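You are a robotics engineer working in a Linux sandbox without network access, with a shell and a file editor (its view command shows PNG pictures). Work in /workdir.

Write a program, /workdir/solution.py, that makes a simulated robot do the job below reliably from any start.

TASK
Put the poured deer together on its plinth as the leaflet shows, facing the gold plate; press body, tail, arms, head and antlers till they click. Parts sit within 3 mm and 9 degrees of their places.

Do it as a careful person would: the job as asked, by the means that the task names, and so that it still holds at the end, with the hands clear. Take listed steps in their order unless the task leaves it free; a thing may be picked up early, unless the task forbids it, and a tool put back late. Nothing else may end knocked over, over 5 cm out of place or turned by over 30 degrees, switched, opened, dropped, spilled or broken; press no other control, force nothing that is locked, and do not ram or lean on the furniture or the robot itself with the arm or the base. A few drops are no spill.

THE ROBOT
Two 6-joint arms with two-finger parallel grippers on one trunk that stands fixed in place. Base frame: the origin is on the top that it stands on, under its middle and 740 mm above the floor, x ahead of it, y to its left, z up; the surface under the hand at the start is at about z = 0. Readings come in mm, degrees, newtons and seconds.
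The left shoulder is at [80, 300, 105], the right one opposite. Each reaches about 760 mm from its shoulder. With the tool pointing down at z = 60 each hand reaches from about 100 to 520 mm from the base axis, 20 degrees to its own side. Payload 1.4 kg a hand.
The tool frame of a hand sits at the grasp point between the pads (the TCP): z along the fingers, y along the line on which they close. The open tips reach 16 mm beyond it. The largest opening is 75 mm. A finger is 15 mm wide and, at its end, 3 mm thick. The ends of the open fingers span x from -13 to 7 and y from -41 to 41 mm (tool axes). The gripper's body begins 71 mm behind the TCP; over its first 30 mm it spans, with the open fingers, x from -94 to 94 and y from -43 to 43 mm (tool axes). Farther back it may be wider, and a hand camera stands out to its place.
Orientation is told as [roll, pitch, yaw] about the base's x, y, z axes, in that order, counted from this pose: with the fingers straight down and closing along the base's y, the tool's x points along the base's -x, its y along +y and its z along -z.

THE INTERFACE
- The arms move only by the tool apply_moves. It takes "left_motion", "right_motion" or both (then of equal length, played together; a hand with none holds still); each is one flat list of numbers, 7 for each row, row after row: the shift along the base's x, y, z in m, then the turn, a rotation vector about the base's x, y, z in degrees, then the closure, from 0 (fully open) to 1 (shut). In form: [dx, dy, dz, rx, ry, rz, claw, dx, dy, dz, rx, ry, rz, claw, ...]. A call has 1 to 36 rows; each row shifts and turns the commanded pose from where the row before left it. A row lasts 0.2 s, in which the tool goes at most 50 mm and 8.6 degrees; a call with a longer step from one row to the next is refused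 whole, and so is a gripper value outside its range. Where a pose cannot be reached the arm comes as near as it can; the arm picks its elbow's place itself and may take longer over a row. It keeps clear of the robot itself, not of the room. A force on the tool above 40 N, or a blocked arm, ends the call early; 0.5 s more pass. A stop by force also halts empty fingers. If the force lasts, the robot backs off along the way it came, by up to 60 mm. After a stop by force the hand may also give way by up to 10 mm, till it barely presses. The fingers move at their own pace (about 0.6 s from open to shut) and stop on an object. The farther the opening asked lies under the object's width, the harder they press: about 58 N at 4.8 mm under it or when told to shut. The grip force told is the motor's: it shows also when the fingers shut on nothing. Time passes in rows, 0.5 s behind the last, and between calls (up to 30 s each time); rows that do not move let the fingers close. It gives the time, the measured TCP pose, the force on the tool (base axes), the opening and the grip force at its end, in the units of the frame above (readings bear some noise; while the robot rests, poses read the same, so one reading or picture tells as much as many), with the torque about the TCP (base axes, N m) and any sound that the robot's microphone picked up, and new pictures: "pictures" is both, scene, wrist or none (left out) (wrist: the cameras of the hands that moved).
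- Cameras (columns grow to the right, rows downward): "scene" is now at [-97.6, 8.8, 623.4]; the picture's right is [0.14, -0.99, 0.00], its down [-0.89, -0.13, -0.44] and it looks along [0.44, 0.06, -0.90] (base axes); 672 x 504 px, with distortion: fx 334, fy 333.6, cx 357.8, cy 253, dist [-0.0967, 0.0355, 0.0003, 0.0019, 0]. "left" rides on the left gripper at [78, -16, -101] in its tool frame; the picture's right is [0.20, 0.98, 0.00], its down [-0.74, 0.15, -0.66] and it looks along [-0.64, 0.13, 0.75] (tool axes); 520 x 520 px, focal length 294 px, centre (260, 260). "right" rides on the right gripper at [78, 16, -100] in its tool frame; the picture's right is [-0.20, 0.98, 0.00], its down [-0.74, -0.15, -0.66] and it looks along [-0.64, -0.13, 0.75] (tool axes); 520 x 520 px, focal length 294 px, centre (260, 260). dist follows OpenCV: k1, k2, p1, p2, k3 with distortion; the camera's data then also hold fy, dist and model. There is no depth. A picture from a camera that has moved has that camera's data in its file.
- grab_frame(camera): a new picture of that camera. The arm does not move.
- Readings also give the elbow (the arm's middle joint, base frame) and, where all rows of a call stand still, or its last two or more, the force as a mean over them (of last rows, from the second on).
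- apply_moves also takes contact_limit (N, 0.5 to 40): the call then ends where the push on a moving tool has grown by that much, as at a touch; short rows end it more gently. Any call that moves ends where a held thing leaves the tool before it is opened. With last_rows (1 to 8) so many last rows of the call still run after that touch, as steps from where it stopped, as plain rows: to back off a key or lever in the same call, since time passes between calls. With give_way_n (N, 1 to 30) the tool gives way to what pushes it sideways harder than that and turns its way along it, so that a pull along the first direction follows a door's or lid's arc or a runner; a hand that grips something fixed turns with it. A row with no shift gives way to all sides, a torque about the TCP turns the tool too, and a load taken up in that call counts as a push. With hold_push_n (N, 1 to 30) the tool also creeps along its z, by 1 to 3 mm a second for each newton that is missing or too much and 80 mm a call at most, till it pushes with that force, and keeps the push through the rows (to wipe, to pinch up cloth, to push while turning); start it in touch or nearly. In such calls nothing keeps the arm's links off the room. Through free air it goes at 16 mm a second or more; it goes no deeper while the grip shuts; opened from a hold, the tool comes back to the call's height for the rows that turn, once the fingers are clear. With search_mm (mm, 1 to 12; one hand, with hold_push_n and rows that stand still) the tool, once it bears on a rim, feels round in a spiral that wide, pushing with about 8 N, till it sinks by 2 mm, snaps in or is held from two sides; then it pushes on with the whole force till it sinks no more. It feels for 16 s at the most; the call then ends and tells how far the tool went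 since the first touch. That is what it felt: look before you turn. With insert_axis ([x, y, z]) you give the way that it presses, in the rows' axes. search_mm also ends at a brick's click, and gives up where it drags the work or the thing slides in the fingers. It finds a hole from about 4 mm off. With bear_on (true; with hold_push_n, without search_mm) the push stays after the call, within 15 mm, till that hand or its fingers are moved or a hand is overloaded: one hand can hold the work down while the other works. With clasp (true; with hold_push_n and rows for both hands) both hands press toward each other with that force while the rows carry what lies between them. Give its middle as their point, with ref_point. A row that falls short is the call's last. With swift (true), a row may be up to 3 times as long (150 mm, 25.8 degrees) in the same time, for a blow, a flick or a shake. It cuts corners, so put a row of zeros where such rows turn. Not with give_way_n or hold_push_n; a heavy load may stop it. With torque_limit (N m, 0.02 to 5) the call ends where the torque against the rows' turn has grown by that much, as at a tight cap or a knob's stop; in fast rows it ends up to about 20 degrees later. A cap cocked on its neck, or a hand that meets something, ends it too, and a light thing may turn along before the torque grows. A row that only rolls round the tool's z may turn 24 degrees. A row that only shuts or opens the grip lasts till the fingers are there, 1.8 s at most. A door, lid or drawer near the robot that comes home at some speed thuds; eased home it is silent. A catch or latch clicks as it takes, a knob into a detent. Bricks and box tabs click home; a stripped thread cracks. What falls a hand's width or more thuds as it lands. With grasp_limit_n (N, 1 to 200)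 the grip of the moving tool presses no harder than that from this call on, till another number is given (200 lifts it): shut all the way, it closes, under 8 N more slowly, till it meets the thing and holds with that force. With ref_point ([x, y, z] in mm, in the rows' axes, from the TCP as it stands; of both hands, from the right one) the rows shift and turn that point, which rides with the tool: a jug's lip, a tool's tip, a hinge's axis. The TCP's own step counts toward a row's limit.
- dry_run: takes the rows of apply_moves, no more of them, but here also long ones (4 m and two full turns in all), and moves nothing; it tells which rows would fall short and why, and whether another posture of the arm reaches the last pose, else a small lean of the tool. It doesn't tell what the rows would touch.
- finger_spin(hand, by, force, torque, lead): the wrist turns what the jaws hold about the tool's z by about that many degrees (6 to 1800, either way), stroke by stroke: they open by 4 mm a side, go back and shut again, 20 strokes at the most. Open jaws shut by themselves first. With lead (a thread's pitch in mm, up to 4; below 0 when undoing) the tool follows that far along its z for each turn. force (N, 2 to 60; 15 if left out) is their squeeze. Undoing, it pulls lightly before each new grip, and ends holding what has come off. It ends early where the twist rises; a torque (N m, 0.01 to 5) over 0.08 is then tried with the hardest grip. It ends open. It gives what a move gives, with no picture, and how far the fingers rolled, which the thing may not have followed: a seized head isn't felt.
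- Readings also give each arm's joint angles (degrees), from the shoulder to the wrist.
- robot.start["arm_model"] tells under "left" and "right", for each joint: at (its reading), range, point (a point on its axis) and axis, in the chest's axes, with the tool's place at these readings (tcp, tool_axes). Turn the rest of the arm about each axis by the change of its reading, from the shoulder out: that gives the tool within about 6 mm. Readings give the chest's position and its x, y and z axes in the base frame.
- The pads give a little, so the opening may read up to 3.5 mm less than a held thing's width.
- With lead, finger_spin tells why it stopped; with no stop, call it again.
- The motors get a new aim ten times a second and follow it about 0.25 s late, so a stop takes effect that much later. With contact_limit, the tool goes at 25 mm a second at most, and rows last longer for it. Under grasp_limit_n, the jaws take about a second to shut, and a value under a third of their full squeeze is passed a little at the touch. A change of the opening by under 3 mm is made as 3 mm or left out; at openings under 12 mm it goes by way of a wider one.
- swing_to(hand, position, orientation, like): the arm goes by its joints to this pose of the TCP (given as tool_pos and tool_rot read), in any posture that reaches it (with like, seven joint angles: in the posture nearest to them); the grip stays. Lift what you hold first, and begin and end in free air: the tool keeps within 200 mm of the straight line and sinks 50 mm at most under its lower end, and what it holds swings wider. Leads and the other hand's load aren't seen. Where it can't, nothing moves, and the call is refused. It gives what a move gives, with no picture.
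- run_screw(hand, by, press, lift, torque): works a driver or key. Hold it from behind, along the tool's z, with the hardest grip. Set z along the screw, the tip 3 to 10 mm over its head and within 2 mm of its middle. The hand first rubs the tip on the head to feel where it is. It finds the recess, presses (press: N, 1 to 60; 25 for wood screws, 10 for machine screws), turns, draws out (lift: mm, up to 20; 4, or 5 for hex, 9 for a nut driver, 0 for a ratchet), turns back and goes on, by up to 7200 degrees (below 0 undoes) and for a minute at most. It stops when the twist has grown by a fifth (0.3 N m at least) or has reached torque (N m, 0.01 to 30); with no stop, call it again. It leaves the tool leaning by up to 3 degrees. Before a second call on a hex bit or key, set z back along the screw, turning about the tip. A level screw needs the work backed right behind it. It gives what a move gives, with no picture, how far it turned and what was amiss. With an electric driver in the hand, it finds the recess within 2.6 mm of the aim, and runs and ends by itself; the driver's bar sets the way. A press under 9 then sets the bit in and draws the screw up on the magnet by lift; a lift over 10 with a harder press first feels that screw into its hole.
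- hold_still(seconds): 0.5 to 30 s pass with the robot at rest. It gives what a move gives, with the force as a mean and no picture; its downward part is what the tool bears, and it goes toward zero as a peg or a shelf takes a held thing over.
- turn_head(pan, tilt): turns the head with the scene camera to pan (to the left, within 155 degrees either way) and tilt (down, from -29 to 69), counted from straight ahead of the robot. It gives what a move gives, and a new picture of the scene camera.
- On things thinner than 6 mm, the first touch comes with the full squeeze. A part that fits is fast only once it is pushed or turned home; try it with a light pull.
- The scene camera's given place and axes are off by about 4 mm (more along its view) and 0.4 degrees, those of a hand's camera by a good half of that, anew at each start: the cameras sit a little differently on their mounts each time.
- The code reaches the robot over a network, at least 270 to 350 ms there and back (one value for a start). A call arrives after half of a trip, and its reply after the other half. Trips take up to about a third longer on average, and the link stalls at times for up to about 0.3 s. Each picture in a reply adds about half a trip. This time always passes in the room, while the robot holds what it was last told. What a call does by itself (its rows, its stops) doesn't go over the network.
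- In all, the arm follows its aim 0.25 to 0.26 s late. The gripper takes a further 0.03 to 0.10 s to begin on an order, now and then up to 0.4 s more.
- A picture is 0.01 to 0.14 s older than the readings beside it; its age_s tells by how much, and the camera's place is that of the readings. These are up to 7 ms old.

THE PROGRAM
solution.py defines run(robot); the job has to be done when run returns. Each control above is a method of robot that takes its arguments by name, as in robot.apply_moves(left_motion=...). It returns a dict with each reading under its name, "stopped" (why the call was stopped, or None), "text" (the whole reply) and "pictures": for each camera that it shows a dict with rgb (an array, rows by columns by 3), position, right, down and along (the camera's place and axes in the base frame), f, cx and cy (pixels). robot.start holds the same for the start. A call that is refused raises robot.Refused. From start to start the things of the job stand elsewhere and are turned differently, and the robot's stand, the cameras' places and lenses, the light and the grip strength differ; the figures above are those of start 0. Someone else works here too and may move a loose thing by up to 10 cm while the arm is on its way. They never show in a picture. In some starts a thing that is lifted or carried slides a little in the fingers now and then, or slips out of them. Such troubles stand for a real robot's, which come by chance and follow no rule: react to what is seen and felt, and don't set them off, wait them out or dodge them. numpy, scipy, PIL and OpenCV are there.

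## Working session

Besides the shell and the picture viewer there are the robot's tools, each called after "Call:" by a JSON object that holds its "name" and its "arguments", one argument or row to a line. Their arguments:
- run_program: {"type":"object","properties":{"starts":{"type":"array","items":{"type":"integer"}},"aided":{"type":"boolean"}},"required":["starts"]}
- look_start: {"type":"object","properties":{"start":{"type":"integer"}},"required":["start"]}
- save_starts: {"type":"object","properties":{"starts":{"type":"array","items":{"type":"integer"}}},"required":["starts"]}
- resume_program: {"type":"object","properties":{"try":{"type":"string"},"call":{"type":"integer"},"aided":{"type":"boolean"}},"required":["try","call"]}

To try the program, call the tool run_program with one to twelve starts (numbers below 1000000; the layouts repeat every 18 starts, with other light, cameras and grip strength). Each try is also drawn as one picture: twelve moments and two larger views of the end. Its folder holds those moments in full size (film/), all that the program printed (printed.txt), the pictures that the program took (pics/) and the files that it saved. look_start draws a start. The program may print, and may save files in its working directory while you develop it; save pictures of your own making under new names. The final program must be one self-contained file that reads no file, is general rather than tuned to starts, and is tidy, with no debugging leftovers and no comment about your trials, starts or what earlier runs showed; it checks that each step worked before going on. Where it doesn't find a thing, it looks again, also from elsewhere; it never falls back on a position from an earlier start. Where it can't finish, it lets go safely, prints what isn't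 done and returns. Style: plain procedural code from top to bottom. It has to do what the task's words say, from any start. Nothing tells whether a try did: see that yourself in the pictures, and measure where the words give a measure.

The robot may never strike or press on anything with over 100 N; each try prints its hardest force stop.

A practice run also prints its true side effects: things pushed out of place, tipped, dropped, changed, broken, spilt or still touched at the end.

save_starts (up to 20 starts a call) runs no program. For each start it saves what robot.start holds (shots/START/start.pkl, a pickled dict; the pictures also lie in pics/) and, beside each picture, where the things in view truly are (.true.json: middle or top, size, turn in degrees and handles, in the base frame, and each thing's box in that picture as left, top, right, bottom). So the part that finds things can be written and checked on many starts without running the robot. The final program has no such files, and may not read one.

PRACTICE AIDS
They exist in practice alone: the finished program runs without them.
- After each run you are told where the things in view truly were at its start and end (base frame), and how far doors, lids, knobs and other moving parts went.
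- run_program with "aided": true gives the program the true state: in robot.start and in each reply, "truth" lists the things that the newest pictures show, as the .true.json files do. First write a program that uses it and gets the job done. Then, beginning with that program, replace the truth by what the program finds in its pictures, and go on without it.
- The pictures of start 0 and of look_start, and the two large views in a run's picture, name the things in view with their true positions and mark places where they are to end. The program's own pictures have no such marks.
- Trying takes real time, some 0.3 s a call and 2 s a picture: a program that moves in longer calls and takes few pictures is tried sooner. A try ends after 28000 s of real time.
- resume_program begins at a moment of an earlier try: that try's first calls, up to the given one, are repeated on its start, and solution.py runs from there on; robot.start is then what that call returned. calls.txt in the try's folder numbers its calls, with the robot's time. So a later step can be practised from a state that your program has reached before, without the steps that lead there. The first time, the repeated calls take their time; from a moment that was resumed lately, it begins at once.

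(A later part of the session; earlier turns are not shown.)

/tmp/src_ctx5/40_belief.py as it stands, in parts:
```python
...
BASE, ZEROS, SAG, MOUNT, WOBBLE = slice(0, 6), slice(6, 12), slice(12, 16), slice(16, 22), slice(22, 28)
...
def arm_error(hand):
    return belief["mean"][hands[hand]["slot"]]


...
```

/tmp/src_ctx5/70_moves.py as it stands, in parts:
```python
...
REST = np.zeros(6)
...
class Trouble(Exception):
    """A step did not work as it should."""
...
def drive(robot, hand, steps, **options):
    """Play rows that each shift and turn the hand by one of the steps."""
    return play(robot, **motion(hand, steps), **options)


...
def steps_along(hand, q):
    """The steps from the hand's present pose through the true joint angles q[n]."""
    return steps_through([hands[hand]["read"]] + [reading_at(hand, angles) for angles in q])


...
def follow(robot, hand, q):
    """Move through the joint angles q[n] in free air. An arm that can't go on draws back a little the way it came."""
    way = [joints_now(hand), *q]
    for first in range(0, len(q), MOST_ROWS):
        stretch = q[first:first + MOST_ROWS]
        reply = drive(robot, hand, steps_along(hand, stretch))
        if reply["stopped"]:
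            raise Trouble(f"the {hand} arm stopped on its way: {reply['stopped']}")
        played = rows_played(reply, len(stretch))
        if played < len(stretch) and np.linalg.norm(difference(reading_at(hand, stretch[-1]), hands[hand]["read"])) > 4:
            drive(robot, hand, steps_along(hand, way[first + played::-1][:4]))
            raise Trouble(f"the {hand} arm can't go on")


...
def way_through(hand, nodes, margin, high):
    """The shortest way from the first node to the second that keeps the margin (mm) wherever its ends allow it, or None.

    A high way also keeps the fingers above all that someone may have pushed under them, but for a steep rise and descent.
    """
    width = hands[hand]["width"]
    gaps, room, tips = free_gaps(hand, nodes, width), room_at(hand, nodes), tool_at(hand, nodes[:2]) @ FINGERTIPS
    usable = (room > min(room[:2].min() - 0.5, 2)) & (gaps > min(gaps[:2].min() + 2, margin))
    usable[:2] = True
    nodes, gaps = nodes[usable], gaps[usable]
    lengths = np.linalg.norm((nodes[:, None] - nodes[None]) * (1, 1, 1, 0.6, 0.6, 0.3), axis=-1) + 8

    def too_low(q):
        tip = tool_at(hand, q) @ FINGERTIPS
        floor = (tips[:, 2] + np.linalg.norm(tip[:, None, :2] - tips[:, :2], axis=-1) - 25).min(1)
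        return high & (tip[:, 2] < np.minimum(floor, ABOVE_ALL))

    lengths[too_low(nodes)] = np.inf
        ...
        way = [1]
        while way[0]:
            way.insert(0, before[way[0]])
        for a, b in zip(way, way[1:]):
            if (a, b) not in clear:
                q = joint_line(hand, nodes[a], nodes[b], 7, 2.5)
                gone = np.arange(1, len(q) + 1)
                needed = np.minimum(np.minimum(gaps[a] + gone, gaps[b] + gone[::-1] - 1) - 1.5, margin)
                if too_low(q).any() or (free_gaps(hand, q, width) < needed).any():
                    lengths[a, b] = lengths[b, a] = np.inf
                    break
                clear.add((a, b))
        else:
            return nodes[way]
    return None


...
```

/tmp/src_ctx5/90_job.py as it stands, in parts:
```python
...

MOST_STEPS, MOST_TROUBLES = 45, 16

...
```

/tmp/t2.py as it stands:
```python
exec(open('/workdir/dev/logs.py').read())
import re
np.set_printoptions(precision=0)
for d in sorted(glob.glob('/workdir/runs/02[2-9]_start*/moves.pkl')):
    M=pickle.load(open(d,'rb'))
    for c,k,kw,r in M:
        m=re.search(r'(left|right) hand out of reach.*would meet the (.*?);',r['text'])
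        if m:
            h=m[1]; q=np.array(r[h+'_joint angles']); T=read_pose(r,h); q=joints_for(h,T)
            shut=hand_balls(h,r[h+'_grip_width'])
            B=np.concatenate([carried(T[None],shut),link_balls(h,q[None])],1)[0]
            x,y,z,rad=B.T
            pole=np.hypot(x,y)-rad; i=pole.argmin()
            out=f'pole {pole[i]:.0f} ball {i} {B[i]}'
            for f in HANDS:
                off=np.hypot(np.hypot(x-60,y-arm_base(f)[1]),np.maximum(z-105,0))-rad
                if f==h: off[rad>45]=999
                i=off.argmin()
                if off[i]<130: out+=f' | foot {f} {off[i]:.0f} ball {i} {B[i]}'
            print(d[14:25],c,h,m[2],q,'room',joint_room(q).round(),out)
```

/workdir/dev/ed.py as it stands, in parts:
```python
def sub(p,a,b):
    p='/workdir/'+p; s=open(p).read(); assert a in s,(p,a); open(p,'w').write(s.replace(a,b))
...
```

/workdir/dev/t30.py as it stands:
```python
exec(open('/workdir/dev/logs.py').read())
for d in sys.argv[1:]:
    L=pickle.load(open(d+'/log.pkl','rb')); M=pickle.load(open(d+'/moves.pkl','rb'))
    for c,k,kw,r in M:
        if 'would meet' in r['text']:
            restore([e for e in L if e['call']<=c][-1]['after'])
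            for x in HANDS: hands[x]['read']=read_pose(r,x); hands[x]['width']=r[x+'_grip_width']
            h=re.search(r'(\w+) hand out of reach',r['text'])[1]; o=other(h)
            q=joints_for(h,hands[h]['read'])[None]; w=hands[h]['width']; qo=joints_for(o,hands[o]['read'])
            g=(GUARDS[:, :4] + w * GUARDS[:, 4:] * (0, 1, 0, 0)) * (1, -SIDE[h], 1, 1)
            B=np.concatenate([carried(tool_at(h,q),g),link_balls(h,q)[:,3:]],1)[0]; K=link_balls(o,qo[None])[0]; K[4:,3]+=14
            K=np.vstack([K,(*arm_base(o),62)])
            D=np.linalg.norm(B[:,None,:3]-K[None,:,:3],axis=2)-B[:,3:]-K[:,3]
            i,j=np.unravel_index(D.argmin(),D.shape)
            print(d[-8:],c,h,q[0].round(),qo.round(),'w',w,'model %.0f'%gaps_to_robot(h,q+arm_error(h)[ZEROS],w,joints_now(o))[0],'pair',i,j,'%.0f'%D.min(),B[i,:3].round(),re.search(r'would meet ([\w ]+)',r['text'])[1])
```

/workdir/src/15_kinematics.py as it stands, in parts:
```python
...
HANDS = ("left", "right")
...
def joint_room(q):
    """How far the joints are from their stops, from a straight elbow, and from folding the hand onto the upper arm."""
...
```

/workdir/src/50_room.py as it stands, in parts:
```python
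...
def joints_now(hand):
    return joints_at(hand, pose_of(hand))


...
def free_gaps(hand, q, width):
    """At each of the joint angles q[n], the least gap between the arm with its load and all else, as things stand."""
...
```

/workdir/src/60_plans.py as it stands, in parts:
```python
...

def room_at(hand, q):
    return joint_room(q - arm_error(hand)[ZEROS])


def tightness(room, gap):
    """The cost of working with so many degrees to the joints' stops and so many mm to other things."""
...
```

View /workdir/runs/036_start184/film.png

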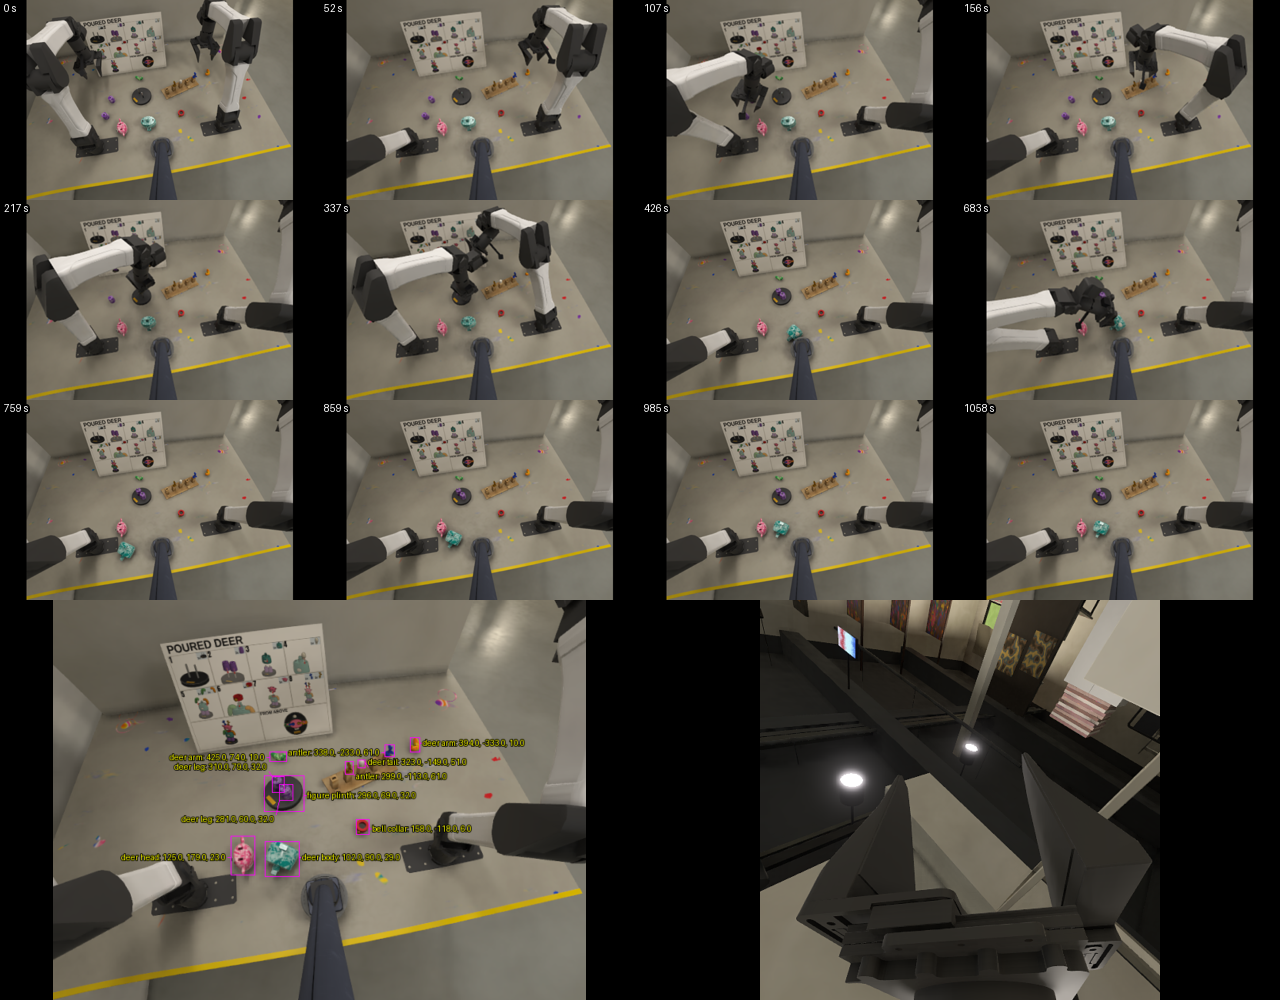

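```bash
cd /workdir; export OMP_NUM_THREADS=1 OPENBLAS_NUM_THREADS=1; sed -i "s/re.search(r'would meet (\[\\\\w \]+)',r\['text'\])\[1\])/'room %.0f'%joint_room(q)[0],hands[h]['read'][:3,3].round(),re.search(r'would meet ([\\\\w ]+)',r['text'])[1])/" dev/t30.py; python dev/t30.py runs/036_* | cut -c1-200; grep -c "out of reach" runs/036_*/out.txt; sed -n 1,168p src/75_looking.py
```

```text
start181 248 right [  81.   19.  102.   62.   58. -101.] [-19. -25.  85.  28. 118. -35.] w 23.0 model 1 pair 27 0 125 [125. 108. 199.] room 17 [63. 46. 39.] the robot
start181 249 right [  81.   19.  102.   62.   58. -101.] [-19. -25.  85.  28. 118. -35.] w 23.0 model 1 pair 27 0 125 [125. 108. 199.] room 17 [63. 46. 39.] the robot
start181 275 right [ 83.  18. 103.  57.  88.  83.] [-20. -26.  86.  27. 117. -35.] w 23.0 model 1 pair 27 0 118 [110. 111. 206.] room 31 [54. 45. 39.] the robot
start181 276 right [ 83.  18. 103.  57.  88.  83.] [-20. -26.  86.  27. 117. -35.] w 23.0 model 1 pair 27 0 118 [110. 111. 206.] room 31 [54. 45. 39.] the robot
start184 150 left [ 60.  -5. 140.  31.  47.  11.] [-19. -26.  85.  27. 115. -29.] w 51.2 model 2 pair 16 12 235 [123.   1. 121.] room 23 [65. 53. 43.] the robot
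start184 292 left [ 66. -29. 140.  47.  79.  -3.] [-19. -25.  85.  27. 115. -29.] w 75.0 model 29 pair 16 12 282 [ 92.  49. 164.] room 2 [111. 111.  70.] the robot
start184 306 left [ 65. -29. 139.  47.  78.  -4.] [-19. -25.  85.  27. 115. -29.] w 75.0 model 29 pair 16 12 283 [ 93.  49. 165.] room 2 [112. 111.  70.] the robot
runs/036_start181/out.txt:4
runs/036_start182/out.txt:0
runs/036_start183/out.txt:0
runs/036_start184/out.txt:3
runs/036_start187/out.txt:0
runs/036_start188/out.txt:0
runs/036_start189/out.txt:0
runs/036_start190/out.txt:0
runs/036_start191/out.txt:0
runs/036_start193/out.txt:0
runs/036_start197/out.txt:0
runs/036_start200/out.txt:0
# ---------------------------------------------------------------- looking

ON_TABLE = ("rack", "plinth", "body", "head", "first leg", "second leg", "collar", "orange arm", "green arm")
IN_RACK = ("gold antler", "blue antler", "tail")
SIGHT, SEEN_WELL, SEEN_CLEARLY, LEAST_MERIT = 330, 0.6, 0.9, 0.33
HELD_DOUBT = np.array([1, 0.4, 1, 2, 3, 2])
POST_DOUBT = np.array([0.5, 0.5, 0.3, 3, 3, 3])
SLID_DOUBT = np.array([4, 0.5, 4, 3, 7, 3])
MOVED_DOUBT = np.array([3, 3, 0, 0, 0, 3])
FALLEN_DOUBT = np.array([2.5, 2.5, 2.5, 6, 6, 6])
SWEEP = ((430, 120), (300, 380), (560, 380), (130, 130), (130, -130), (300, -380), (560, -380), (430, -120))

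backdrop = {}


@cache
def view_candidates(aside):
    """Turns of a camera, each with a downward ray that passes above the fingers in its picture, and a distance factor."""
    chance, count = np.random.default_rng(0), 60000
    R = Rotation.random(count, random_state=chance).as_matrix()
    spots = np.c_[chance.uniform((-0.55, -0.3), (0.55, 0), (count, 2)) * aside + (0, -0.33), np.ones(count)]
    rays = np.einsum("nij,nj->ni", R, spots / np.linalg.norm(spots, axis=1, keepdims=True))
    down = rays[:, 2] < -0.2
    return R[down], rays[down], chance.uniform(1, 1.8, down.sum())


def viewing_joints(hand, point, distance, dislike, subjects=(), partner_at=()):
    """Joint angles at which a hand's camera has a free view of the point, from a direction that is little disliked."""
    R, rays, far = view_candidates(len(partner_at) > 0)
    cameras = np.tile(np.eye(4), (len(rays), 1, 1))
    cameras[:, :3, :3], cameras[:, :3, 3] = R, point - rays * distance * far[:, None]
    tools = cameras @ inverse(hands[hand]["mount"])
    q = joints_at(hand, tools)
    room, partner = room_at(hand, q), other(hand)
    costs = dislike(rays) + 2.5 * far + np.abs(q - joints_now(hand)).max(1) / 200 - np.minimum(room, 20) / 40
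    if not any(map(has_fallen, subjects)):
        costs += np.maximum(ABOVE_ALL - (tools @ FINGERTIPS)[:, 2], 0) / 25
    order = cheapest(np.where(room > 6, costs, np.inf), 2400)
    for some in (order[i:i + 200] for i in range(0, len(order), 200)):
        some = some[free_gaps(hand, q[some], hands[hand]["width"]) > 14]
        if not len(some):
            continue
        balls = padded(arm_balls(hand, q[some], hands[hand]["width"]))
        sight = point - rays[some, None] * np.arange(24, 130, 5)[:, None]
        sight = np.concatenate([sight, np.full(sight.shape[:2] + (1,), 3.0)], -1)
        gaps = gaps_to_things(sight, poses_without(*subjects))
        gaps = np.minimum(gaps, gaps_to_arm(sight, partner, joints_now(partner)[None], hands[partner]["width"]))
        for angles in partner_at:
            for part, margin in ((balls[:, :ON_FINGERS], 26), (balls[:, ON_FINGERS:], 34)):
                gaps = np.minimum(gaps, gaps_to_arm(part, partner, angles[None], hands[partner]["width"] + 2 * FINGER_GAP) - margin)
        if (gaps > 0).any():
            return q[some[np.argmax(gaps > 0)]]
    return None


def from_above(elevation):
    return lambda rays: ((np.degrees(np.arcsin(-rays[:, 2])) - elevation) / 20) ** 2


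def hand_views(robot, *cameras):
    """Pictures of the hands' cameras, taken at rest."""
    reply = play(robot, **{hand + "_motion": row(hand, REST) for hand in cameras}, pictures="wrist")
    arms = {hand: {key: hands[hand][key] for key in ("read", "width")} for hand in HANDS}
    return {hand: {**make_view(reply["pictures"][hand]), "pose": pose_of((hand, "camera")), "hand": hand, "arms": arms} for hand in cameras}


def scene_view(robot):
    """A picture of the head's camera. It tells which pixels have changed, where the backdrop showed the bare table."""
    view = make_view(robot.grab_frame(camera="scene")["pictures"]["scene"])
    view["changed"] = 1
    if backdrop:
        change = np.abs(cv2.GaussianBlur(np.log((view["rgb"] + 0.1) / (backdrop["rgb"] + 0.1)), (0, 0), 1)).max(2)
        view["changed"] = np.maximum(cv2.dilate(np.clip(change / 0.04 - 1, 0, 1), np.ones((3, 3), np.uint8)), 1 - backdrop["open"])
    return view


def table_doubt(name, pose, spread):
    upright = pose[2, 2] > 0.99 and kind_of(name) not in PEGGED
    return (spread, spread, 0.05, 0.05, 0.05, 6) if upright else (spread, spread, 1.5, 5, 5, 8)


def note_sighting(name, pose, spread=10):
    """Put a thing where it was sighted. The rack does not turn round, and parts on the plinth may hide how that is turned."""
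    if name == "rack" and name in things and pose[:3, 0] @ pose_of(name)[:3, 0] < 0:
        pose = pose @ standing(0, 0, 0, 180)
    if name == "plinth" and len(stack_on(name)) > 1:
        pose = frame(pose[:3, 3], pose_of(name)[:3, :3])
    place_thing(name, None, pose, table_doubt(name, pose, spread))


def find_in(view, name, spread=10):
    """Put a thing on the table where the picture's colours best speak for it. Tells whether they do anywhere."""
    for merit, pose in sightings(view, name)[:1]:
        if merit > LEAST_MERIT:
            note_sighting(name, pose, spread)
            return True
    return False


def study(views, names=None):
    """Update the belief from hand pictures.

    Tells for each thing which of its outline points were met. A hidden thing has none, and a missing thing is left out.
    """
    eyes = [view["pose"][:3, 3] for view in views.values()]
    near = [name for name, pose in poses_without("leaflet").items() if np.linalg.norm(eyes - pose[:3, 3], axis=1).min() < SIGHT]
    names = names or near + [hand for hand in views if not held_by(hand)]
    showing = {name for hand, view in views.items() for name, line in seen_outlines(hand, view, names).items() if len(line["pixel"]) > 22}
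    met, seen = take_in(views, names), {name: np.zeros(0) for name in names if name not in showing}
    for (_, name), hits in met.items():
        seen[name] = np.r_[seen.get(name, []), hits]
    return seen


def study_rivals(views, name, earlier):
    """Study pictures with a thing as just sighted, and in the poses that it is easily mistaken in; keep what fits best."""
    before, poses, trials = copy_of_belief(), [pose_of(name)], []
    if name in ("body", "head"):
        poses.append(poses[0] @ standing(0, 0, 0, 180))
    if len(stack_on(name)) > 1:
        poses += [earlier, *(poses[0] @ standing(0, 0, 0, yaw) for yaw in (-20, 20))]
    for pose in poses:
        return_to(before)
        things[name]["pose"] = pose
        seen = study(views)
        trials.append((merit_of(seen, name), seen, copy_of_belief()))
    _, seen, after = max(trials, key=lambda trial: trial[0])
    return_to(after)
    return seen


def share_of(seen, name):
    return np.mean(seen[name]) if len(seen.get(name, ())) else 0


def merit_of(seen, name):
    """How many more points than have to be are met on the outlines of a thing and of what it bears."""
    return sum(np.sum(seen.get(thing, 0) - SEEN_WELL) for thing in stack_on(name))


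def slid_pose(views, name, seen):
    """A pose between the pads that fits the pictures clearly better than the one that a held part is believed to have, or None."""
    before, pad = copy_of_belief(), frame(PAD_SPOTS[0])
    best, to_beat, share = None, 1.12 * max(merit_of(seen, name), 0) + 2 * (name in seen), share_of(seen, name)
    for angle in (0,) if name == "tail" else (0, -16, 16, -32, 32, -48, 48):
        if share > SEEN_CLEARLY:
            break
        place_thing(name, things[name]["on"], pad @ frame(R=about(1, angle)) @ inverse(pad) @ things[name]["pose"], SLID_DOUBT)
        seen = study(views, [name])
        if merit_of(seen, name) > to_beat:
            best, to_beat, share = things[name]["pose"], merit_of(seen, name), share_of(seen, name)
        return_to(before)
    return best


def study_with_loads(views):
    """Study pictures, allowing for held parts that have slid in the fingers."""
    loads = [held_by(hand) for hand in views if held_by(hand)]
    for name in loads:
        add_doubt(name, 0.2 * HELD_DOUBT)
    before = copy_of_belief()
    seen = study(views)
    for name in loads:
        pose = slid_pose(views, name, seen)
        if pose is not None:
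            return_to(before)
            place_thing(name, things[name]["on"], pose, SLID_DOUBT / 2)
            seen = study(views)
```

```bash
cd /workdir; grep -n -A22 "^def start_belief" src/40_belief.py; grep -n "room_at" src/*.py | wc -l; sed -n 215,345p src/75_looking.py; sed -n 360,403p src/75_looking.py
```

```text
16:def start_belief(reply):
17-    things.clear()
18-    slots = np.arange(2 * len(ARM_DOUBT) + 6 * len(SHAPES))
19-    belief["mean"], belief["cov"] = np.zeros(len(slots)), np.eye(len(slots))
20-    for number, hand in enumerate(HANDS):
21-        slot = slots[number * len(ARM_DOUBT):][:len(ARM_DOUBT)]
22-        read = read_pose(reply, hand)
23-        mount = inverse(read) @ make_view(reply["pictures"][hand])["pose"]
24-        hands[hand] = {"slot": slot, "read": read, "looked": read, "mount": mount,
25-                       "width": reply[hand + "_grip_width"], "closure": 0.0}
26-        belief["mean"][slot[SAG]] = USUAL_SAG
27-        belief["cov"][slot, slot] = ARM_DOUBT ** 2
28-    belief["slots"] = dict(zip(SHAPES, slots[2 * len(ARM_DOUBT):].reshape(-1, 6)))
29-    belief["clicks"] = 0
30-
31-
32-def copy_of_belief():
33-    return deepcopy((things, hands, belief))
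34-
35-
36-def return_to(copy):
37-    for now, then in zip((things, hands, belief), deepcopy(copy)):
38-        now.clear()
13
        rays.append(unit(point - view["pose"][:3, 3]))
        yield view


def confirm(robot, name):
    """Tells whether a thing is about where it is believed to be."""
    for view in close_views(robot, name, (35, 35)):
        add_doubt(bottom_of(name), MOVED_DOUBT)
        if merit_of(study({view["hand"]: view}), name) > 0:
            return True
    return False


def inspect_on_table(robot, name):
    """Look closely at where a thing is believed to be, until two views agree on how it lies. Tells whether they do."""
    for count, view in enumerate(close_views(robot, name, (55,) * 4)):
        before = pose_of(name)
        if not find_in(view, name):
            if count > 0:
                break
        elif merit_of(study_rivals({view["hand"]: view}, name, before), name) > 0 and lie_alike(name, before, pose_of(name)):
            return True
    return False


def inspect_in_rack(robot, name):
    """Look from several sides until one post, and one way round in it, clearly fits a part best. Tells whether one does."""
    posts = free_posts(name)
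    totals = np.zeros(len(posts))
    for count, view in enumerate(close_views(robot, name, (50, 45, 35, 55))):
        views = {view["hand"]: view}
        study(views, [thing for thing in stack_on("rack") if thing != name] + [view["hand"]])
        before = copy_of_belief()
        for number, post in enumerate(posts):
            place_thing(name, "rack", post, POST_DOUBT)
            totals[number] += max(share_of(study(views, [name]), name) - 0.5, 0)
            return_to(before)
        if totals.max() > 0:
            place_thing(name, "rack", posts[totals.argmax()], POST_DOUBT)
            study(views, [name])
        if count > 0 and totals.max() > 0.55 and totals.max() - np.sort(totals)[-2] > 0.3:
            return True
    return False


def inspect(robot, name):
    return inspect_in_rack(robot, name) if things[name]["on"] == "rack" else inspect_on_table(robot, name)


def study_again(before, views, name, pose):
    """Return to an earlier belief, put a part at pose, and study pictures taken since.

    Gives the share of the part's outline that is met in each, and the part's pose before each camera.
    """
    return_to(before)
    place_thing(name, None, pose, FALLEN_DOUBT)
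    shares, poses = [], []
    for view in views:
        for hand in HANDS:
            hands[hand].update(view["arms"][hand])
        shares.append(share_of(study({view["hand"]: view}), name) or 0.35)
        poses.append(inverse(pose_of((view["hand"], "camera"))) @ pose_of(name))
    return np.array(shares), poses


def sockets_for(name):
    """Pairs of a carrier and a pose on it in which a part could stick: its own place, and the rack's free posts."""
    own = [(PLACES[name][0], raised(PLACES[name][1], CATCH.get(kind_of(name), 0)))] if name in PLACES else []
    return own + [("rack", post) for post in (free_posts(name) if kind_of(name) in PEGGED else ())]


def settle_on_pose(before, views, name):
    """Put a fallen part as it fits the pictures best. Gives how well it fits, and its lead over other ways of lying."""
    guesses, trials = sightings_in_space(views, name, middle_of(name, pose_of(name))), []
    middle = middle_of(name, guesses[0][1])
    guesses += [(1.12, pose_of(on) @ pose) for on, pose in sockets_for(name) if np.linalg.norm(middle_of(name, pose_of(on) @ pose) - middle) < 12]
    for merit, pose in guesses:
        shares, poses = study_again(before, views, name, pose)
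        buried = max(-apply(pose_of(name), SHAPES[name]["corners"])[:, 2].min() - 3, 0)
        trials.append((merit + shares.mean() - buried / 30, pose_of(name), shares, poses, copy_of_belief()))
    score, pose, shares, poses, after = max(trials, key=lambda trial: trial[0])
    return_to(after)
    lead = score - max([0] + [trial[0] for trial in trials if not lie_alike(name, pose, trial[1])])
    if name == "collar":
        vote = sum(map(bore_vote, views, poses))
        things[name]["pose"], lead = pose @ (COLLAR_OVER if vote > 0 else np.eye(4)), min(lead, abs(vote) / 8)
    return np.sort(shares)[1:].mean(), lead


def inspect_fallen(robot, name, clue):
    """Look from several sides at where a part may have fallen, until one pose alone fits the pictures. Tells whether one does.

    The clue is the picture that suggests the place, if there is one.
    """
    before, views, fit, middle = copy_of_belief(), [], 0, middle_of(name, pose_of(name))
    points = resting_points(name, middle)
    score = -np.linalg.norm(points - middle, axis=1) / 500
    if clue:
        score += colour_shares({**clue, "evidence": evidence_for(clue, name)}, name, points, 10)

    def move_to_likeliest():
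        near = (score > score.max() - 0.1) & (np.linalg.norm(points - points[score.argmax()], axis=1) < 25)
        things[name]["pose"][:3, 3] += points[near].mean(0) - middle_of(name, pose_of(name))

    move_to_likeliest()
    for view in close_views(robot, name, (55, 45, 30, 50, 25, 40, 25, 50)):
        view["evidence"] = evidence_for(view, name)
        view["shares"] = colour_shares(view, name, points, 2)
        views.append(view)
        score += view["shares"]
        if not fit:
            move_to_likeliest()
        showing = [view for view in views if view["shares"][score.argmax()] > 0.3]
        if len(views) > 2 * len(showing) + 1:
            return False
        if len(showing) > 2 and showing[-1] is view:
            fit, lead = settle_on_pose(before, showing, name)
            if fit < 0.45 or fit > 0.9 - 0.05 * len(showing) and (lead > 0.08 or len(showing) > 5):
                break
    if fit > 0.62:
        lodge(name)
    return fit > 0.62


def lodge(name):
    """Note it if a part has fallen into its place or into a post of the rack; else note how it lies."""
    pose = pose_of(name)
    for on, socket in sockets_for(name):
        if np.linalg.norm(difference(pose, pose_of(on) @ socket) * (1, 1, 1, 0.3, 0.3, 0.3)) < 6 if on == "rack" else sits_in_place(name):
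            place_thing(name, on, inverse(pose_of(on)) @ pose, HELD_DOUBT)
            things[name]["fallen"] = False
        return
    for x, y in SWEEP:
        view = view_of(robot, np.array([x, y, 0.0]), 280, from_above(65), [name])
        yield from [(pose, view) for merit, pose in (sightings(view, name)[:2] if view else ()) if merit > LEAST_MERIT]


def seek(robot, name):
    """Find a loose thing: where it was last seen, then with the head's camera, then with the hands' all over the table."""
    last, tried = deepcopy(things.get(name, {})), []
    if name in things and not has_fallen(name):
        if inspect(robot, name):
            return
        if things[name]["on"] == "rack" and not confirm(robot, "rack"):
            seek(robot, "rack")
            if inspect(robot, name):
                return
    for pose, view in clues(robot, name):
        if all(np.linalg.norm(pose[:3, 3] - earlier) > 30 for earlier in tried):
            tried.append(pose[:3, 3].copy())
            note_sighting(name, pose)
            if inspect_fallen(robot, name, view) if has_fallen(name) else inspect(robot, name):
                return
    place_thing(name, last.get("on"), last.get("pose", standing(*SWEEP[0])), FALLEN_DOUBT)
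    if name not in PLACES or has_fallen(name):
        raise Trouble(f"the {name} is nowhere to be seen")
    mark_fallen(name)
    seek(robot, name)


def seek_with_load(robot, name):
    seek(robot, name)
    for part in [part for part in things if name == "rack" == things[part]["on"]]:
        seek(robot, part)


def seems_moved(view, name):
    """Tells whether a picture shows the bare table where a thing should be, or the thing clearly better a little way off."""
    evidence, pose = evidence_for(view, name), pose_of(name)
    gain, area, _ = colour_fit(view, evidence, name, pose, 7)
    near = [seen for merit, seen in (sightings(view, name) if gain < 0.25 * area else ())
            if merit > LEAST_MERIT and 20 < np.linalg.norm((seen - pose)[:3, 3]) < 130]
    return -np.inf < gain < max([0] + [colour_fit(view, evidence, name, seen, 1)[0] for seen in near]) - 0.15 * area
```

```bash
cd /workdir; python - <<'E'
exec(open('/workdir/dev/ed.py').read())
sub('src/60_plans.py','''

def room_at(hand, q):
    return joint_room(q - arm_error(hand)[ZEROS])
''','''
impasses = {hand: [] for hand in HANDS}


def room_at(hand, q):
    """How far true joint angles are from the arm's limits, and from those at which it could not go on."""
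    apart = [np.linalg.norm(q - impasse, axis=-1) / 2 for impasse in impasses[hand]]
    return np.minimum.reduce([joint_room(q - arm_error(hand)[ZEROS]), *apart])
''')
sub('src/70_moves.py','''        if reply["stopped"]:
            raise Trouble(f"the {hand} arm stopped on its way: {reply['stopped']}")''','''        if reply["stopped"]:
            drive(robot, hand, [REST] * 3)
            raise Trouble(f"the {hand} arm stopped on its way: {reply['stopped']}")''')
sub('src/70_moves.py','''            drive(robot, hand, steps_along(hand, way[first + played::-1][:4]))''','''            impasses[hand].append(joints_now(hand))
            drive(robot, hand, steps_along(hand, way[first + played::-1][:4]))''')
sub('src/70_moves.py','''(room > min(room[:2].min() - 0.5, 2))''','''(room > min(room[:2].min() - 0.5, margin / 3))''')
sub('src/70_moves.py','''    nodes, gaps = nodes[usable], gaps[usable]''','''    nodes, gaps, room = nodes[usable], gaps[usable], room[usable]''')
sub('src/70_moves.py','''                if too_low(q).any() or (free_gaps(hand, q, width) < needed).any():''','''                cramped = room_at(hand, q).min() < min(room[a], room[b], margin / 2) - 1
                if cramped or too_low(q).any() or (free_gaps(hand, q, width) < needed).any():''')
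sub('src/90_job.py','MOST_STEPS, MOST_TROUBLES = 45, 16','MOST_STEPS, MOST_TROUBLES = 70, 26')
E
grep -h "real time" runs/036_*/out.txt; for d in runs/036_start{182,181,190,189,197}; do echo $d; grep -B7 -A1 '!!' $d/out.txt | grep -v "again\|clue" | cut -c1-170 | head -44; done
```

```text
[673] real time 3715 cpu 714 MB 452
[644] real time 3523 cpu 590 MB 441
[628] real time 3539 cpu 645 MB 411
[310] real time 2422 cpu 547 MB 322
[541] real time 2901 cpu 414 MB 433
[587] real time 3074 cpu 493 MB 407
[546] real time 2689 cpu 367 MB 400
[613] real time 3218 cpu 514 MB 413
[619] real time 3502 cpu 642 MB 430
[498] real time 2719 cpu 376 MB 388
[632] real time 2967 cpu 406 MB 402
[724] real time 3618 cpu 617 MB 464
runs/036_start182
[523] plan gold antler left to PRESS 3.9 pad [ 3. -0. 14.] tilt 18  0s
[527] look l sele:67 left:92 head:81 plin:82 orar:84 body:68 goan:78 tail:69
[530] look l sele:76 coll:70 left:94 head:74 plin:83 orar:86 body:70 goan:76 tail:68
[532]   ~ heard: snap | stopped in row 1 (left hand): the force on the tool passed its limit at 40 N (the readings are from after the stop); the commanded pose is now the
[533] grip gold antler [ 0.5 -0.2  0.5 -0.1  0.   0. ] 14.0 21.3
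[534] look l sele:80 coll:50 left:95 head:75 plin:83 orar:87 body:68 goan:59 tail:70
[539] grip gold antler [ 0.2  0.1  0.1 -0.  -0.   0.1] 14.0 21.3
[539] !! gold antler: the fingers missed the gold antler
[543] plan blue antler right to left 17.4 pad [15.  0. 25.] tilt 49  16s
--
[564] look lr left:80 blan:80 rack:98
[564] look lr left:79 blan:82 rack:98
[571] look lr left:82 blan:85 rack:98
[574] grip blue antler [ 0.5  0.1 -0.5  0.1  0.2 -0. ] 13.9 13.2
[577] look lr blan:89 right:96 rack:98
[577] plan blue antler left to None 15.1 pad [0. 3. 7.] tilt 87 21 8s
[579]   ~ stopped in row 14 (left hand): the held thing left the tool; the commanded pose is now the measured one
[579] !! blue antler: the blue antler has slipped out of the left hand
[587] look r right:88 plin:96 body:89 head:84 grar:97 file:67 orar:100 tail:100 sele:78
--
[635]   lean 17 F [0.8, -0.1, 15.9] w 7.4 drift [-0.4 -0.4 -0.4] moved [-1.2 -0.4 -4.1  0.4  1.1 -0.4]
[636]   ~ heard: snap
[636]   lean 22 F [0.4, 0.1, 20.8] w 7.4 drift [-1.1  0.5 -2.4] moved [-1.8  0.5 -7.1  0.6  1.8 -0.3]
[637]   lean 2 F [-1.3, 0.1, 4.1] w 7.4 drift [ 0.9 -0.3  3.2] moved [ 0.7 -0.5 -1.5  0.3 -0.  -0. ]
[638] look l plin:100 head:77 left:83 goan:59 blan:70 body:53 tail:69 orar:65
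[641] look l left:92 head:77 goan:73 body:54 blan:94 plin:91 orar:81 tail:70
[641] left blue antler on head [-0.1 -0.2  0.2 -0.2 -0.3 -0.1]
[644] !! The deer is put together.
[644] real time 3523 cpu 590 MB 441
runs/036_start181
[215] look r right:93 orar:95 coll:96 grar:83
[217] look r right:90 orar:99 coll:98
[219] look r right:75 orar:93 coll:93
[220] grip orange arm [ 0.2 -0.2 -0.5 -0.1  0.1  0.2] 16.9 14.8
[222] look r coll:95 orar:100
[222] plan orange arm right to left 9.6 pad [ 23.   2. -22.] tilt 6  5s
[223]   ~ heard: thud | stopped in row 17 (right hand): the held thing left the tool; the commanded pose is now the measured one
[223] !! orange arm: the orange arm has slipped out of the right hand
[231] look l left:86 plin:90 body:92 file:100 tail:100
--
[239]   settled 3 fit 0.99 lead 0.67
[239] FALLEN orange arm True [64.  25.1  9.7] up [0.17, 0.97, 0.18] tilt 79 low -0.3 None truth [] 24s
[239] plan orange arm right to None 31.1 pad [ 22.   2. -15.] tilt 32 32 74s
[244] look r right:55 orar:96
[246] look r right:66 orar:91
[248]   ~ right hand out of reach, approached as far as the arm can: row 4 (row 4: the arm would meet the robot's body; short by 5.0 mm and 0.0 degrees)
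[249]   ~ right hand out of reach, approached as far as the arm can: row 1 (row 1: the arm would meet the robot's body; short by 3.0 mm and 1.0 degrees)
[249] !! orange arm: the right arm can't go on
[258] look l left:89 plin:91 body:91 file:98 tail:97
--
[266]   settled 3 fit 0.99 lead 0.81
[266] FALLEN orange arm True [63.8 25.2  9.7] up [0.17, 0.97, 0.18] tilt 79 low -0.4 None truth [] 24s
[266] plan orange arm right to None 35.5 pad [ 22.   3. -16.] tilt 3 3 38s
[270] look r right:94 orar:83 head:97
[272] look r right:93 orar:71
[275]   ~ right hand out of reach, approached as far as the arm can: row 4 (row 4: the arm would meet the robot's body; short by 7.0 mm and 0.0 degrees)
[276]   ~ right hand out of reach, approached as far as the arm can: row 1 (row 1: the arm would meet the robot's body; short by 4.0 mm and 0.0 degrees)
[276] !! orange arm: the right arm can't go on
[284] look l left:88 plin:92 body:92 file:98 tail:95
--
[292]   settled 3 fit 0.98 lead 0.78
[292] FALLEN orange arm True [63.9 25.2  9.7] up [0.17, 0.97, 0.18] tilt 79 low -0.3 None truth [] 24s
[292] plan orange arm right to None 39.6 pad [ 22.   3. -16.] tilt 3 3 39s
[292] plan_shove orange arm ('right', array([ 49.8, -41.8,   0. ]), np.float64(12.8))
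[296] look r right:95 orar:98 head:75
[298] look r head:83 right:94 orar:95
[301] look r right:79 orar:93
[304] !! orange arm: the orange arm had to be pushed to where it can be taken hold of
[311] look l left:89 plin:91 body:93 file:98 tail:97
--
[427]   lean 2 F [-0.6, 0.4, 0.9] w 17.9 drift [-0.2  0.4 -1.1] moved [ 0.3  0.4 -1.3 -0.2  1.   0.2]
[428] look l orar:80 tail:100 left:80 plin:93 body:90 grar:98 file:97
[431] look l tail:100 left:86 plin:94 body:96 grar:99 file:97 orar:90
[431] left green arm on body [ 0.3  0.1  0.3 -0.1  0.3 -0.3]
runs/036_start190
[332]   lean 2 F [0.3, 1.5, 1.9] w 17.7 drift [-0.7 -0.4  1.5] moved [-0.7 -0.3 -1.1 -0.1 -0.1 -0.2]
[333] look l left:96 body:88 orar:98 coll:100 tail:89 plin:90 grar:97 sele:92
[336] look l sele:95 left:94 body:86 orar:100 coll:97 plin:96 grar:93 tail:94
[336] left green arm on body [-0.5 -0.4  0.4  0.4 -0.3  0.8]
[337] plan collar left to body 1.6 pad [ 0. -0. 10.] tilt 7 7 2s
[340] look l left:93 body:91 plin:97 coll:100 goan:97 grar:96 sele:80 tail:100 file:68 rack:91
[342] look l left:92 plin:100 goan:97 body:83 file:70 grar:100 sele:62 tail:97 rack:86
[342] !! collar: the collar is not where it should be
[348] seek collar
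--
[604]   lean 22 F [0.0, 0.6, 21.1] w 12.7 drift [-0.2  1.3 -4.3] moved [-2.1  1.4 -8.4  1.1  1.3 -0.3]
[605]   ~ heard: snap
[605]   lean 27 F [1.1, -1.9, 27.5] w 12.7 drift [-0.   1.2 -2.1] moved [ -2.5   1.5 -10.2   0.9   1.2  -0.3]
[606]   lean 2 F [0.2, 0.7, 4.8] w 12.7 drift [ 1.  -0.6  3.3] moved [ 0.7 -0.5 -2.5 -0.3 -0.5  0. ]
[607] look l plin:100 coll:100 head:88 left:87 goan:55 blan:78 body:79 tail:82 orar:100
[610] look l coll:88 left:86 head:83 goan:67 body:80 plin:100 blan:80 orar:96 tail:92
[610] left blue antler on head [-0.1 -0.1  0.2 -0.1 -0.2  0. ]
[613] !! The deer is put together.
[613] real time 3218 cpu 514 MB 413
runs/036_start189
[338]   lean 17 F [-1.3, 0.8, 18.1] w 18.7 drift [-0.9  0.7 -0.8] moved [-4.1  0.2 -6.6 -0.4  1.5 -0.1]
[339]   lean 19 F [-1.5, 0.1, 19.0] w 18.7 drift [-1.  -1.3 -2.6] moved [-4.5 -2.  -9.7 -0.4  1.9 -0.2]
[340]   lean 2 F [-2.7, -1.2, 1.7] w 18.7 drift [0.5 0.1 3.2] moved [ 0.1 -0.  -1.4  0.1  0.  -0.4]
[341] look r plin:100 body:75 orar:92 tail:91
[341] held green arm 0.00 moved [0. 0. 0. 0. 0. 0.]
[344] look r right:92 body:87 orar:98 plin:99 sele:98 tail:85
[344] left green arm on body [-1.6  0.1  1.6  0.6 -3.5 -0.1]
[344] !! green arm: the green arm does not click
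[352] look r file:100 right:96 plin:98 body:85 orar:98 coll:100 sele:77 tail:100 grar:90
--
[537]   lean 17 F [-0.8, 0.1, 16.0] w 12.2 drift [ 1.5 -0.8 -0.3] moved [-0.5 -1.2 -5.4 -0.6  0.7 -0.3]
[538]   ~ heard: snap
[538]   lean 22 F [1.2, 0.5, 21.2] w 12.2 drift [ 1.  -0.4 -2.8] moved [-1.5 -0.9 -9.4 -0.9  1.1 -0.3]
[539]   lean 2 F [-1.3, -0.4, 0.8] w 12.2 drift [2.3 0.6 1.7] moved [ 1.9  0.7 -3.1 -0.1 -0.5 -0.2]
[540] look r head:65 right:97 goan:56 blan:83 body:87 orar:100 tail:100 coll:85
[543] look r coll:95 right:92 head:79 body:91 goan:64 orar:100 plin:100 blan:91 tail:93
[543] left blue antler on head [-0.2  0.   0.3  0.  -0.3 -0.2]
[546] !! The deer is put together.
[546] real time 2689 cpu 367 MB 400
runs/036_start197
[295]   lean 17 F [0.6, 0.0, 15.9] w 18.8 drift [-1.8 -0.4  0.3] moved [-0.5 -2.3 -8.3 -1.4  0.8 -0.3]
[296]   ~ stopped in row 5 (right hand): the arm was blocked; the commanded pose is now the measured one
[296]   lean 22 F [-3.1, -1.4, 0.0] w 18.8 drift [-3.5  2.7 11.4] moved [-1.2  0.5 -0.1  0.4  0.3  0.4]
[297] look r body:82 orar:87 plin:97 sele:88 tail:84
[297] look r body:81 orar:89 plin:97 sele:86 tail:83
[300] look r right:95 body:75 plin:96 orar:99 sele:80 tail:92
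[300] left orange arm on body [ 3.  -0.5  1.6 -1.   0.5 -0.6]
[300] !! orange arm: the orange arm does not click
[308] look l sele:81 tail:94 left:96 plin:91 body:92 coll:100 file:90 orar:86
--
[552] look l left:96 head:78 goan:83 body:88 grar:92 plin:100 tail:89 coll:79
[552] left gold antler on head [ 0.1 -0.1  0.1 -0.1  0.2 -0.3]
[553] plan blue antler left to head 6.3 pad [ 2. -0. 10.] tilt 44 43 0s
[556] look l left:96 blan:96 rack:98
[558] look l left:96 blan:95 rack:99
[561] look l left:93 blan:93 rack:94
[564] grip blue antler [-0.4 -0.  -0.7 -0.   0.1 -0. ] 13.9 23.9
[564] !! blue antler: the fingers missed the blue antler
[574] look l left:88 plin:94 head:78 grar:72 body:91 file:77 coll:75 orar:94 sele:80
--
[623]   lean 12 F [-0.4, 0.4, 11.7] w 12.7 drift [-0.4  1.7 -1.8] moved [-0.1  3.2 -4.2  1.8  0.6  0.8]
[624]   ~ heard: snap
[624]   lean 17 F [-1.6, -0.7, 16.6] w 12.7 drift [-1.9  1.5 -1. ] moved [-1.4  3.8 -6.4  2.   1.3  1. ]
[625]   lean 2 F [-0.5, 0.3, 4.3] w 12.7 drift [-1.1  1.9  0.4] moved [-1.   1.8 -2.6  0.7  0.4  0.4]
[626] look l left:77 head:72 grar:94 blan:73 body:77 coll:90 tail:69
[629] look l left:76 head:80 grar:94 body:78 blan:96 coll:91 tail:84 goan:70
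[629] left blue antler on head [-0.1  0.3 -0.2 -0.8 -0.2 -0.5]
[632] !! The deer is put together.
[632] real time 2967 cpu 406 MB 402
```

```bash
cd /workdir; export OMP_NUM_THREADS=1 OPENBLAS_NUM_THREADS=1; cat dev/show.py dev/t2.py; sed -n '/^\[50[0-9]\]/,/^\[543\]/p' runs/036_start182/out.txt | cut -c1-220; python dev/t2.py 36 182 529 540 left
```

```text
# usage: show.py run start thing half call[:hand]...
exec(open('/workdir/dev/logs.py').read())
L=load(sys.argv[1],'start'+sys.argv[2]); name=sys.argv[3].replace('_',' '); half=float(sys.argv[4]); ims=[]
for a in sys.argv[5:]:
    raw=a.endswith('r'); before=a.endswith('b'); c=int(a.rstrip('rb')); e=[e for e in L if e['call']==c][-1]
    for h in e['pics']:
        restore(e['after']); centre=None if name=='-' else middle_of(name,pose_of(name))
        ims.append(overlay(e,h,'before' if before else 'after',centre,half,400 if len(sys.argv)>7 else 520,not raw))
tiles(ims,min(len(ims),3 if len(ims)!=4 else 2))
exec(open('/workdir/dev/logs.py').read())
run,st,a,b,h=sys.argv[1:6]; a=int(a); b=int(b)
L=load(run,st); M=pickle.load(open(glob.glob(f'/workdir/runs/{int(run):03d}_start{st}')[0]+'/moves.pkl','rb'))
for c,k,kw,r in M:
    if a<=c<=b and k=='apply_moves':
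        restore([e for e in L if e['call']<=c][-1]['after'])
        for x in HANDS: hands[x]['read']=read_pose(r,x); hands[x]['width']=r[x+'_grip_width']
        q=joints_now(h)[None]; w=hands[h]['width']; B=padded(arm_balls(h,q,w))
        m=np.array(kw.get(h+'_motion',[0]*7)).reshape(-1,7)
        print(c,len(m),(m.sum(0)[:6]*(1000,1000,1000,1,1,1)).round(0),'q',np.round(r[h+'_joint angles'],0)[[0,1,3,4,5,6]],r[h+'_tool_pos'],'room %.0f'%room_at(h,q)[0],
          'gaps %.0f %.0f %.0f'%(gaps_to_things(B,poses_without(held_by(h)))[0],gaps_to_robot(h,q,w,joints_now(other(h)))[0],gaps_to_arm(B,other(h),joints_now(other(h))[None],hands[other(h)]['width'])[0]),r[h+'_force'],w)
[505] grip gold antler [ 0.9  0.4 -0.6  0.1  0.2  0.1] 14.0 13.0
[507] look l goan:62 rack:90
[507] held gold antler 0.62 moved [-0.5  0.1 -0.7 -1.   1.7 -0.8]
[507] plan gold antler left to head 4.5 pad [ 1.  0. 13.] tilt 49 51 0s
[509] look l head:73 goan:76
[509] held gold antler 0.76 moved [-0.2  0.   0.1 -0.6  0.1 -0.9]
[511] look l head:73 goan:71 orar:82 coll:91 tail:57
[511] held gold antler 0.71 moved [-0.   0.   0.   0.   0.3 -0. ]
[515] look lr file:85 head:90 right:69 goan:79 orar:85 body:76 coll:92 tail:82 plin:100 grar:98
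[515] held gold antler 0.79 moved [ 0.2 -0.1 -0.4  0.1 -1.2  0.4]
[518] look lr file:92 head:82 goan:80 right:65 orar:85 body:80 coll:92 tail:82 plin:98 grar:98
[518] above [-0.3 -0.7 12.5  0.1 -0.3 -0. ]
[519]   ~ stopped in row 13 (left hand): touch
[519] down [ 0.4 -0.2  1.9 -0.6 -0.2  0.2] F [0.0, 0.8, -0.8]
[520] look lr file:92 head:86 right:69 goan:72 orar:75 body:81 tail:82 coll:90 plin:98 grar:100
[520] look lr file:92 head:86 right:68 goan:77 orar:74 body:79 tail:82 coll:90 plin:98 grar:98
[520] held gold antler 0.77 moved [ 0.2 -0.   0.2 -1.4  1.  -1.5]
[523] look lr file:92 left:96 head:89 right:74 body:70 goan:87 orar:79 tail:83 coll:92 plin:100 grar:96
[523] left gold antler on head [-0.6  0.   1.9 -0.7 -0.5 -1.5]
[523] plan gold antler left to PRESS 3.9 pad [ 3. -0. 14.] tilt 18  0s
[527] look l sele:67 left:92 head:81 plin:82 orar:84 body:68 goan:78 tail:69
[530] look l sele:76 coll:70 left:94 head:74 plin:83 orar:86 body:70 goan:76 tail:68
[532]   ~ heard: snap | stopped in row 1 (left hand): the force on the tool passed its limit at 40 N (the readings are from after the stop); the commanded pose is now the measured one
[533] grip gold antler [ 0.5 -0.2  0.5 -0.1  0.   0. ] 14.0 21.3
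[534] look l sele:80 coll:50 left:95 head:75 plin:83 orar:87 body:68 goan:59 tail:70
[539] grip gold antler [ 0.2  0.1  0.1 -0.  -0.   0.1] 14.0 21.3
[539] !! gold antler: the fingers missed the gold antler
[543] plan blue antler right to left 17.4 pad [15.  0. 25.] tilt 49  16s
529 5 [  9.  -1. -27.  -0.  -0.   0.] q [ 26. -25. 110.  77.  97.  20.] [226.9, 223.8, 182.6] room 11 gaps 1 136 406 [0.2, -0.8, -0.3] 21.0
530 1 [0. 0. 0. 0. 0. 0.] q [ 26. -25. 110.  77.  97.  20.] [227.1, 224.1, 182.6] room 11 gaps 2 136 407 [0.5, -0.2, -0.4] 21.0
531 1 [-1.  1. -0. -0. -0. -0.] q [ 26. -25. 110.  77.  97.  20.] [226.4, 225.1, 183.1] room 11 gaps 3 135 407 [0.3, -0.7, 1.4] 21.0
532 1 [0. 0. 0. 0. 0. 0.] q [ 26. -25. 110.  77.  97.  20.] [224.2, 225.2, 184.6] room 11 gaps -1 135 407 [-1.0, -0.7, 1.4] 7.3
533 1 [0. 0. 0. 0. 0. 0.] q [ 26. -25. 110.  77.  97.  20.] [224.8, 225.3, 184.7] room 11 gaps 3 136 408 [0.0, -0.3, 0.1] 21.3
534 1 [0. 0. 0. 0. 0. 0.] q [ 26. -25. 110.  77.  97.  20.] [224.8, 225.3, 184.6] room 11 gaps 4 136 408 [0.7, -0.1, 0.8] 21.3
535 1 [ 0. -0. -2.  0. -0. -0.] q [ 27. -25. 111.  77.  98.  20.] [225.1, 225.4, 181.4] room 11 gaps 3 133 406 [0.0, 0.4, 0.7] 21.3
536 1 [-0. -0.  1. -0. -0. -0.] q [ 26. -25. 111.  77.  97.  20.] [224.6, 225.3, 180.9] room 11 gaps 3 133 407 [-0.5, -0.3, 0.1] 21.3
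537 1 [ 0. -0.  1. -0. -0.  0.] q [ 26. -25. 110.  77.  97.  20.] [225.2, 225.1, 182.6] room 11 gaps 3 133 407 [-0.7, -0.7, -1.5] 21.3
538 1 [0. 0. 0. 0. 0. 0.] q [ 26. -26. 110.  77.  97.  20.] [225.5, 224.8, 185.2] room 11 gaps -1 135 407 [-0.4, -0.3, 1.9] 7.3
539 1 [0. 0. 0. 0. 0. 0.] q [ 26. -26. 110.  77.  97.  20.] [225.5, 224.8, 185.2] room 11 gaps 4 135 407 [-0.4, 0.4, 0.0] 21.3
540 3 [0. 0. 0. 0. 0. 0.] q [ 26. -26. 110.  77.  97.  20.] [225.5, 224.9, 185.2] room 11 gaps 4 135 407 [-0.5, -0.3, 0.6] 21.3
```

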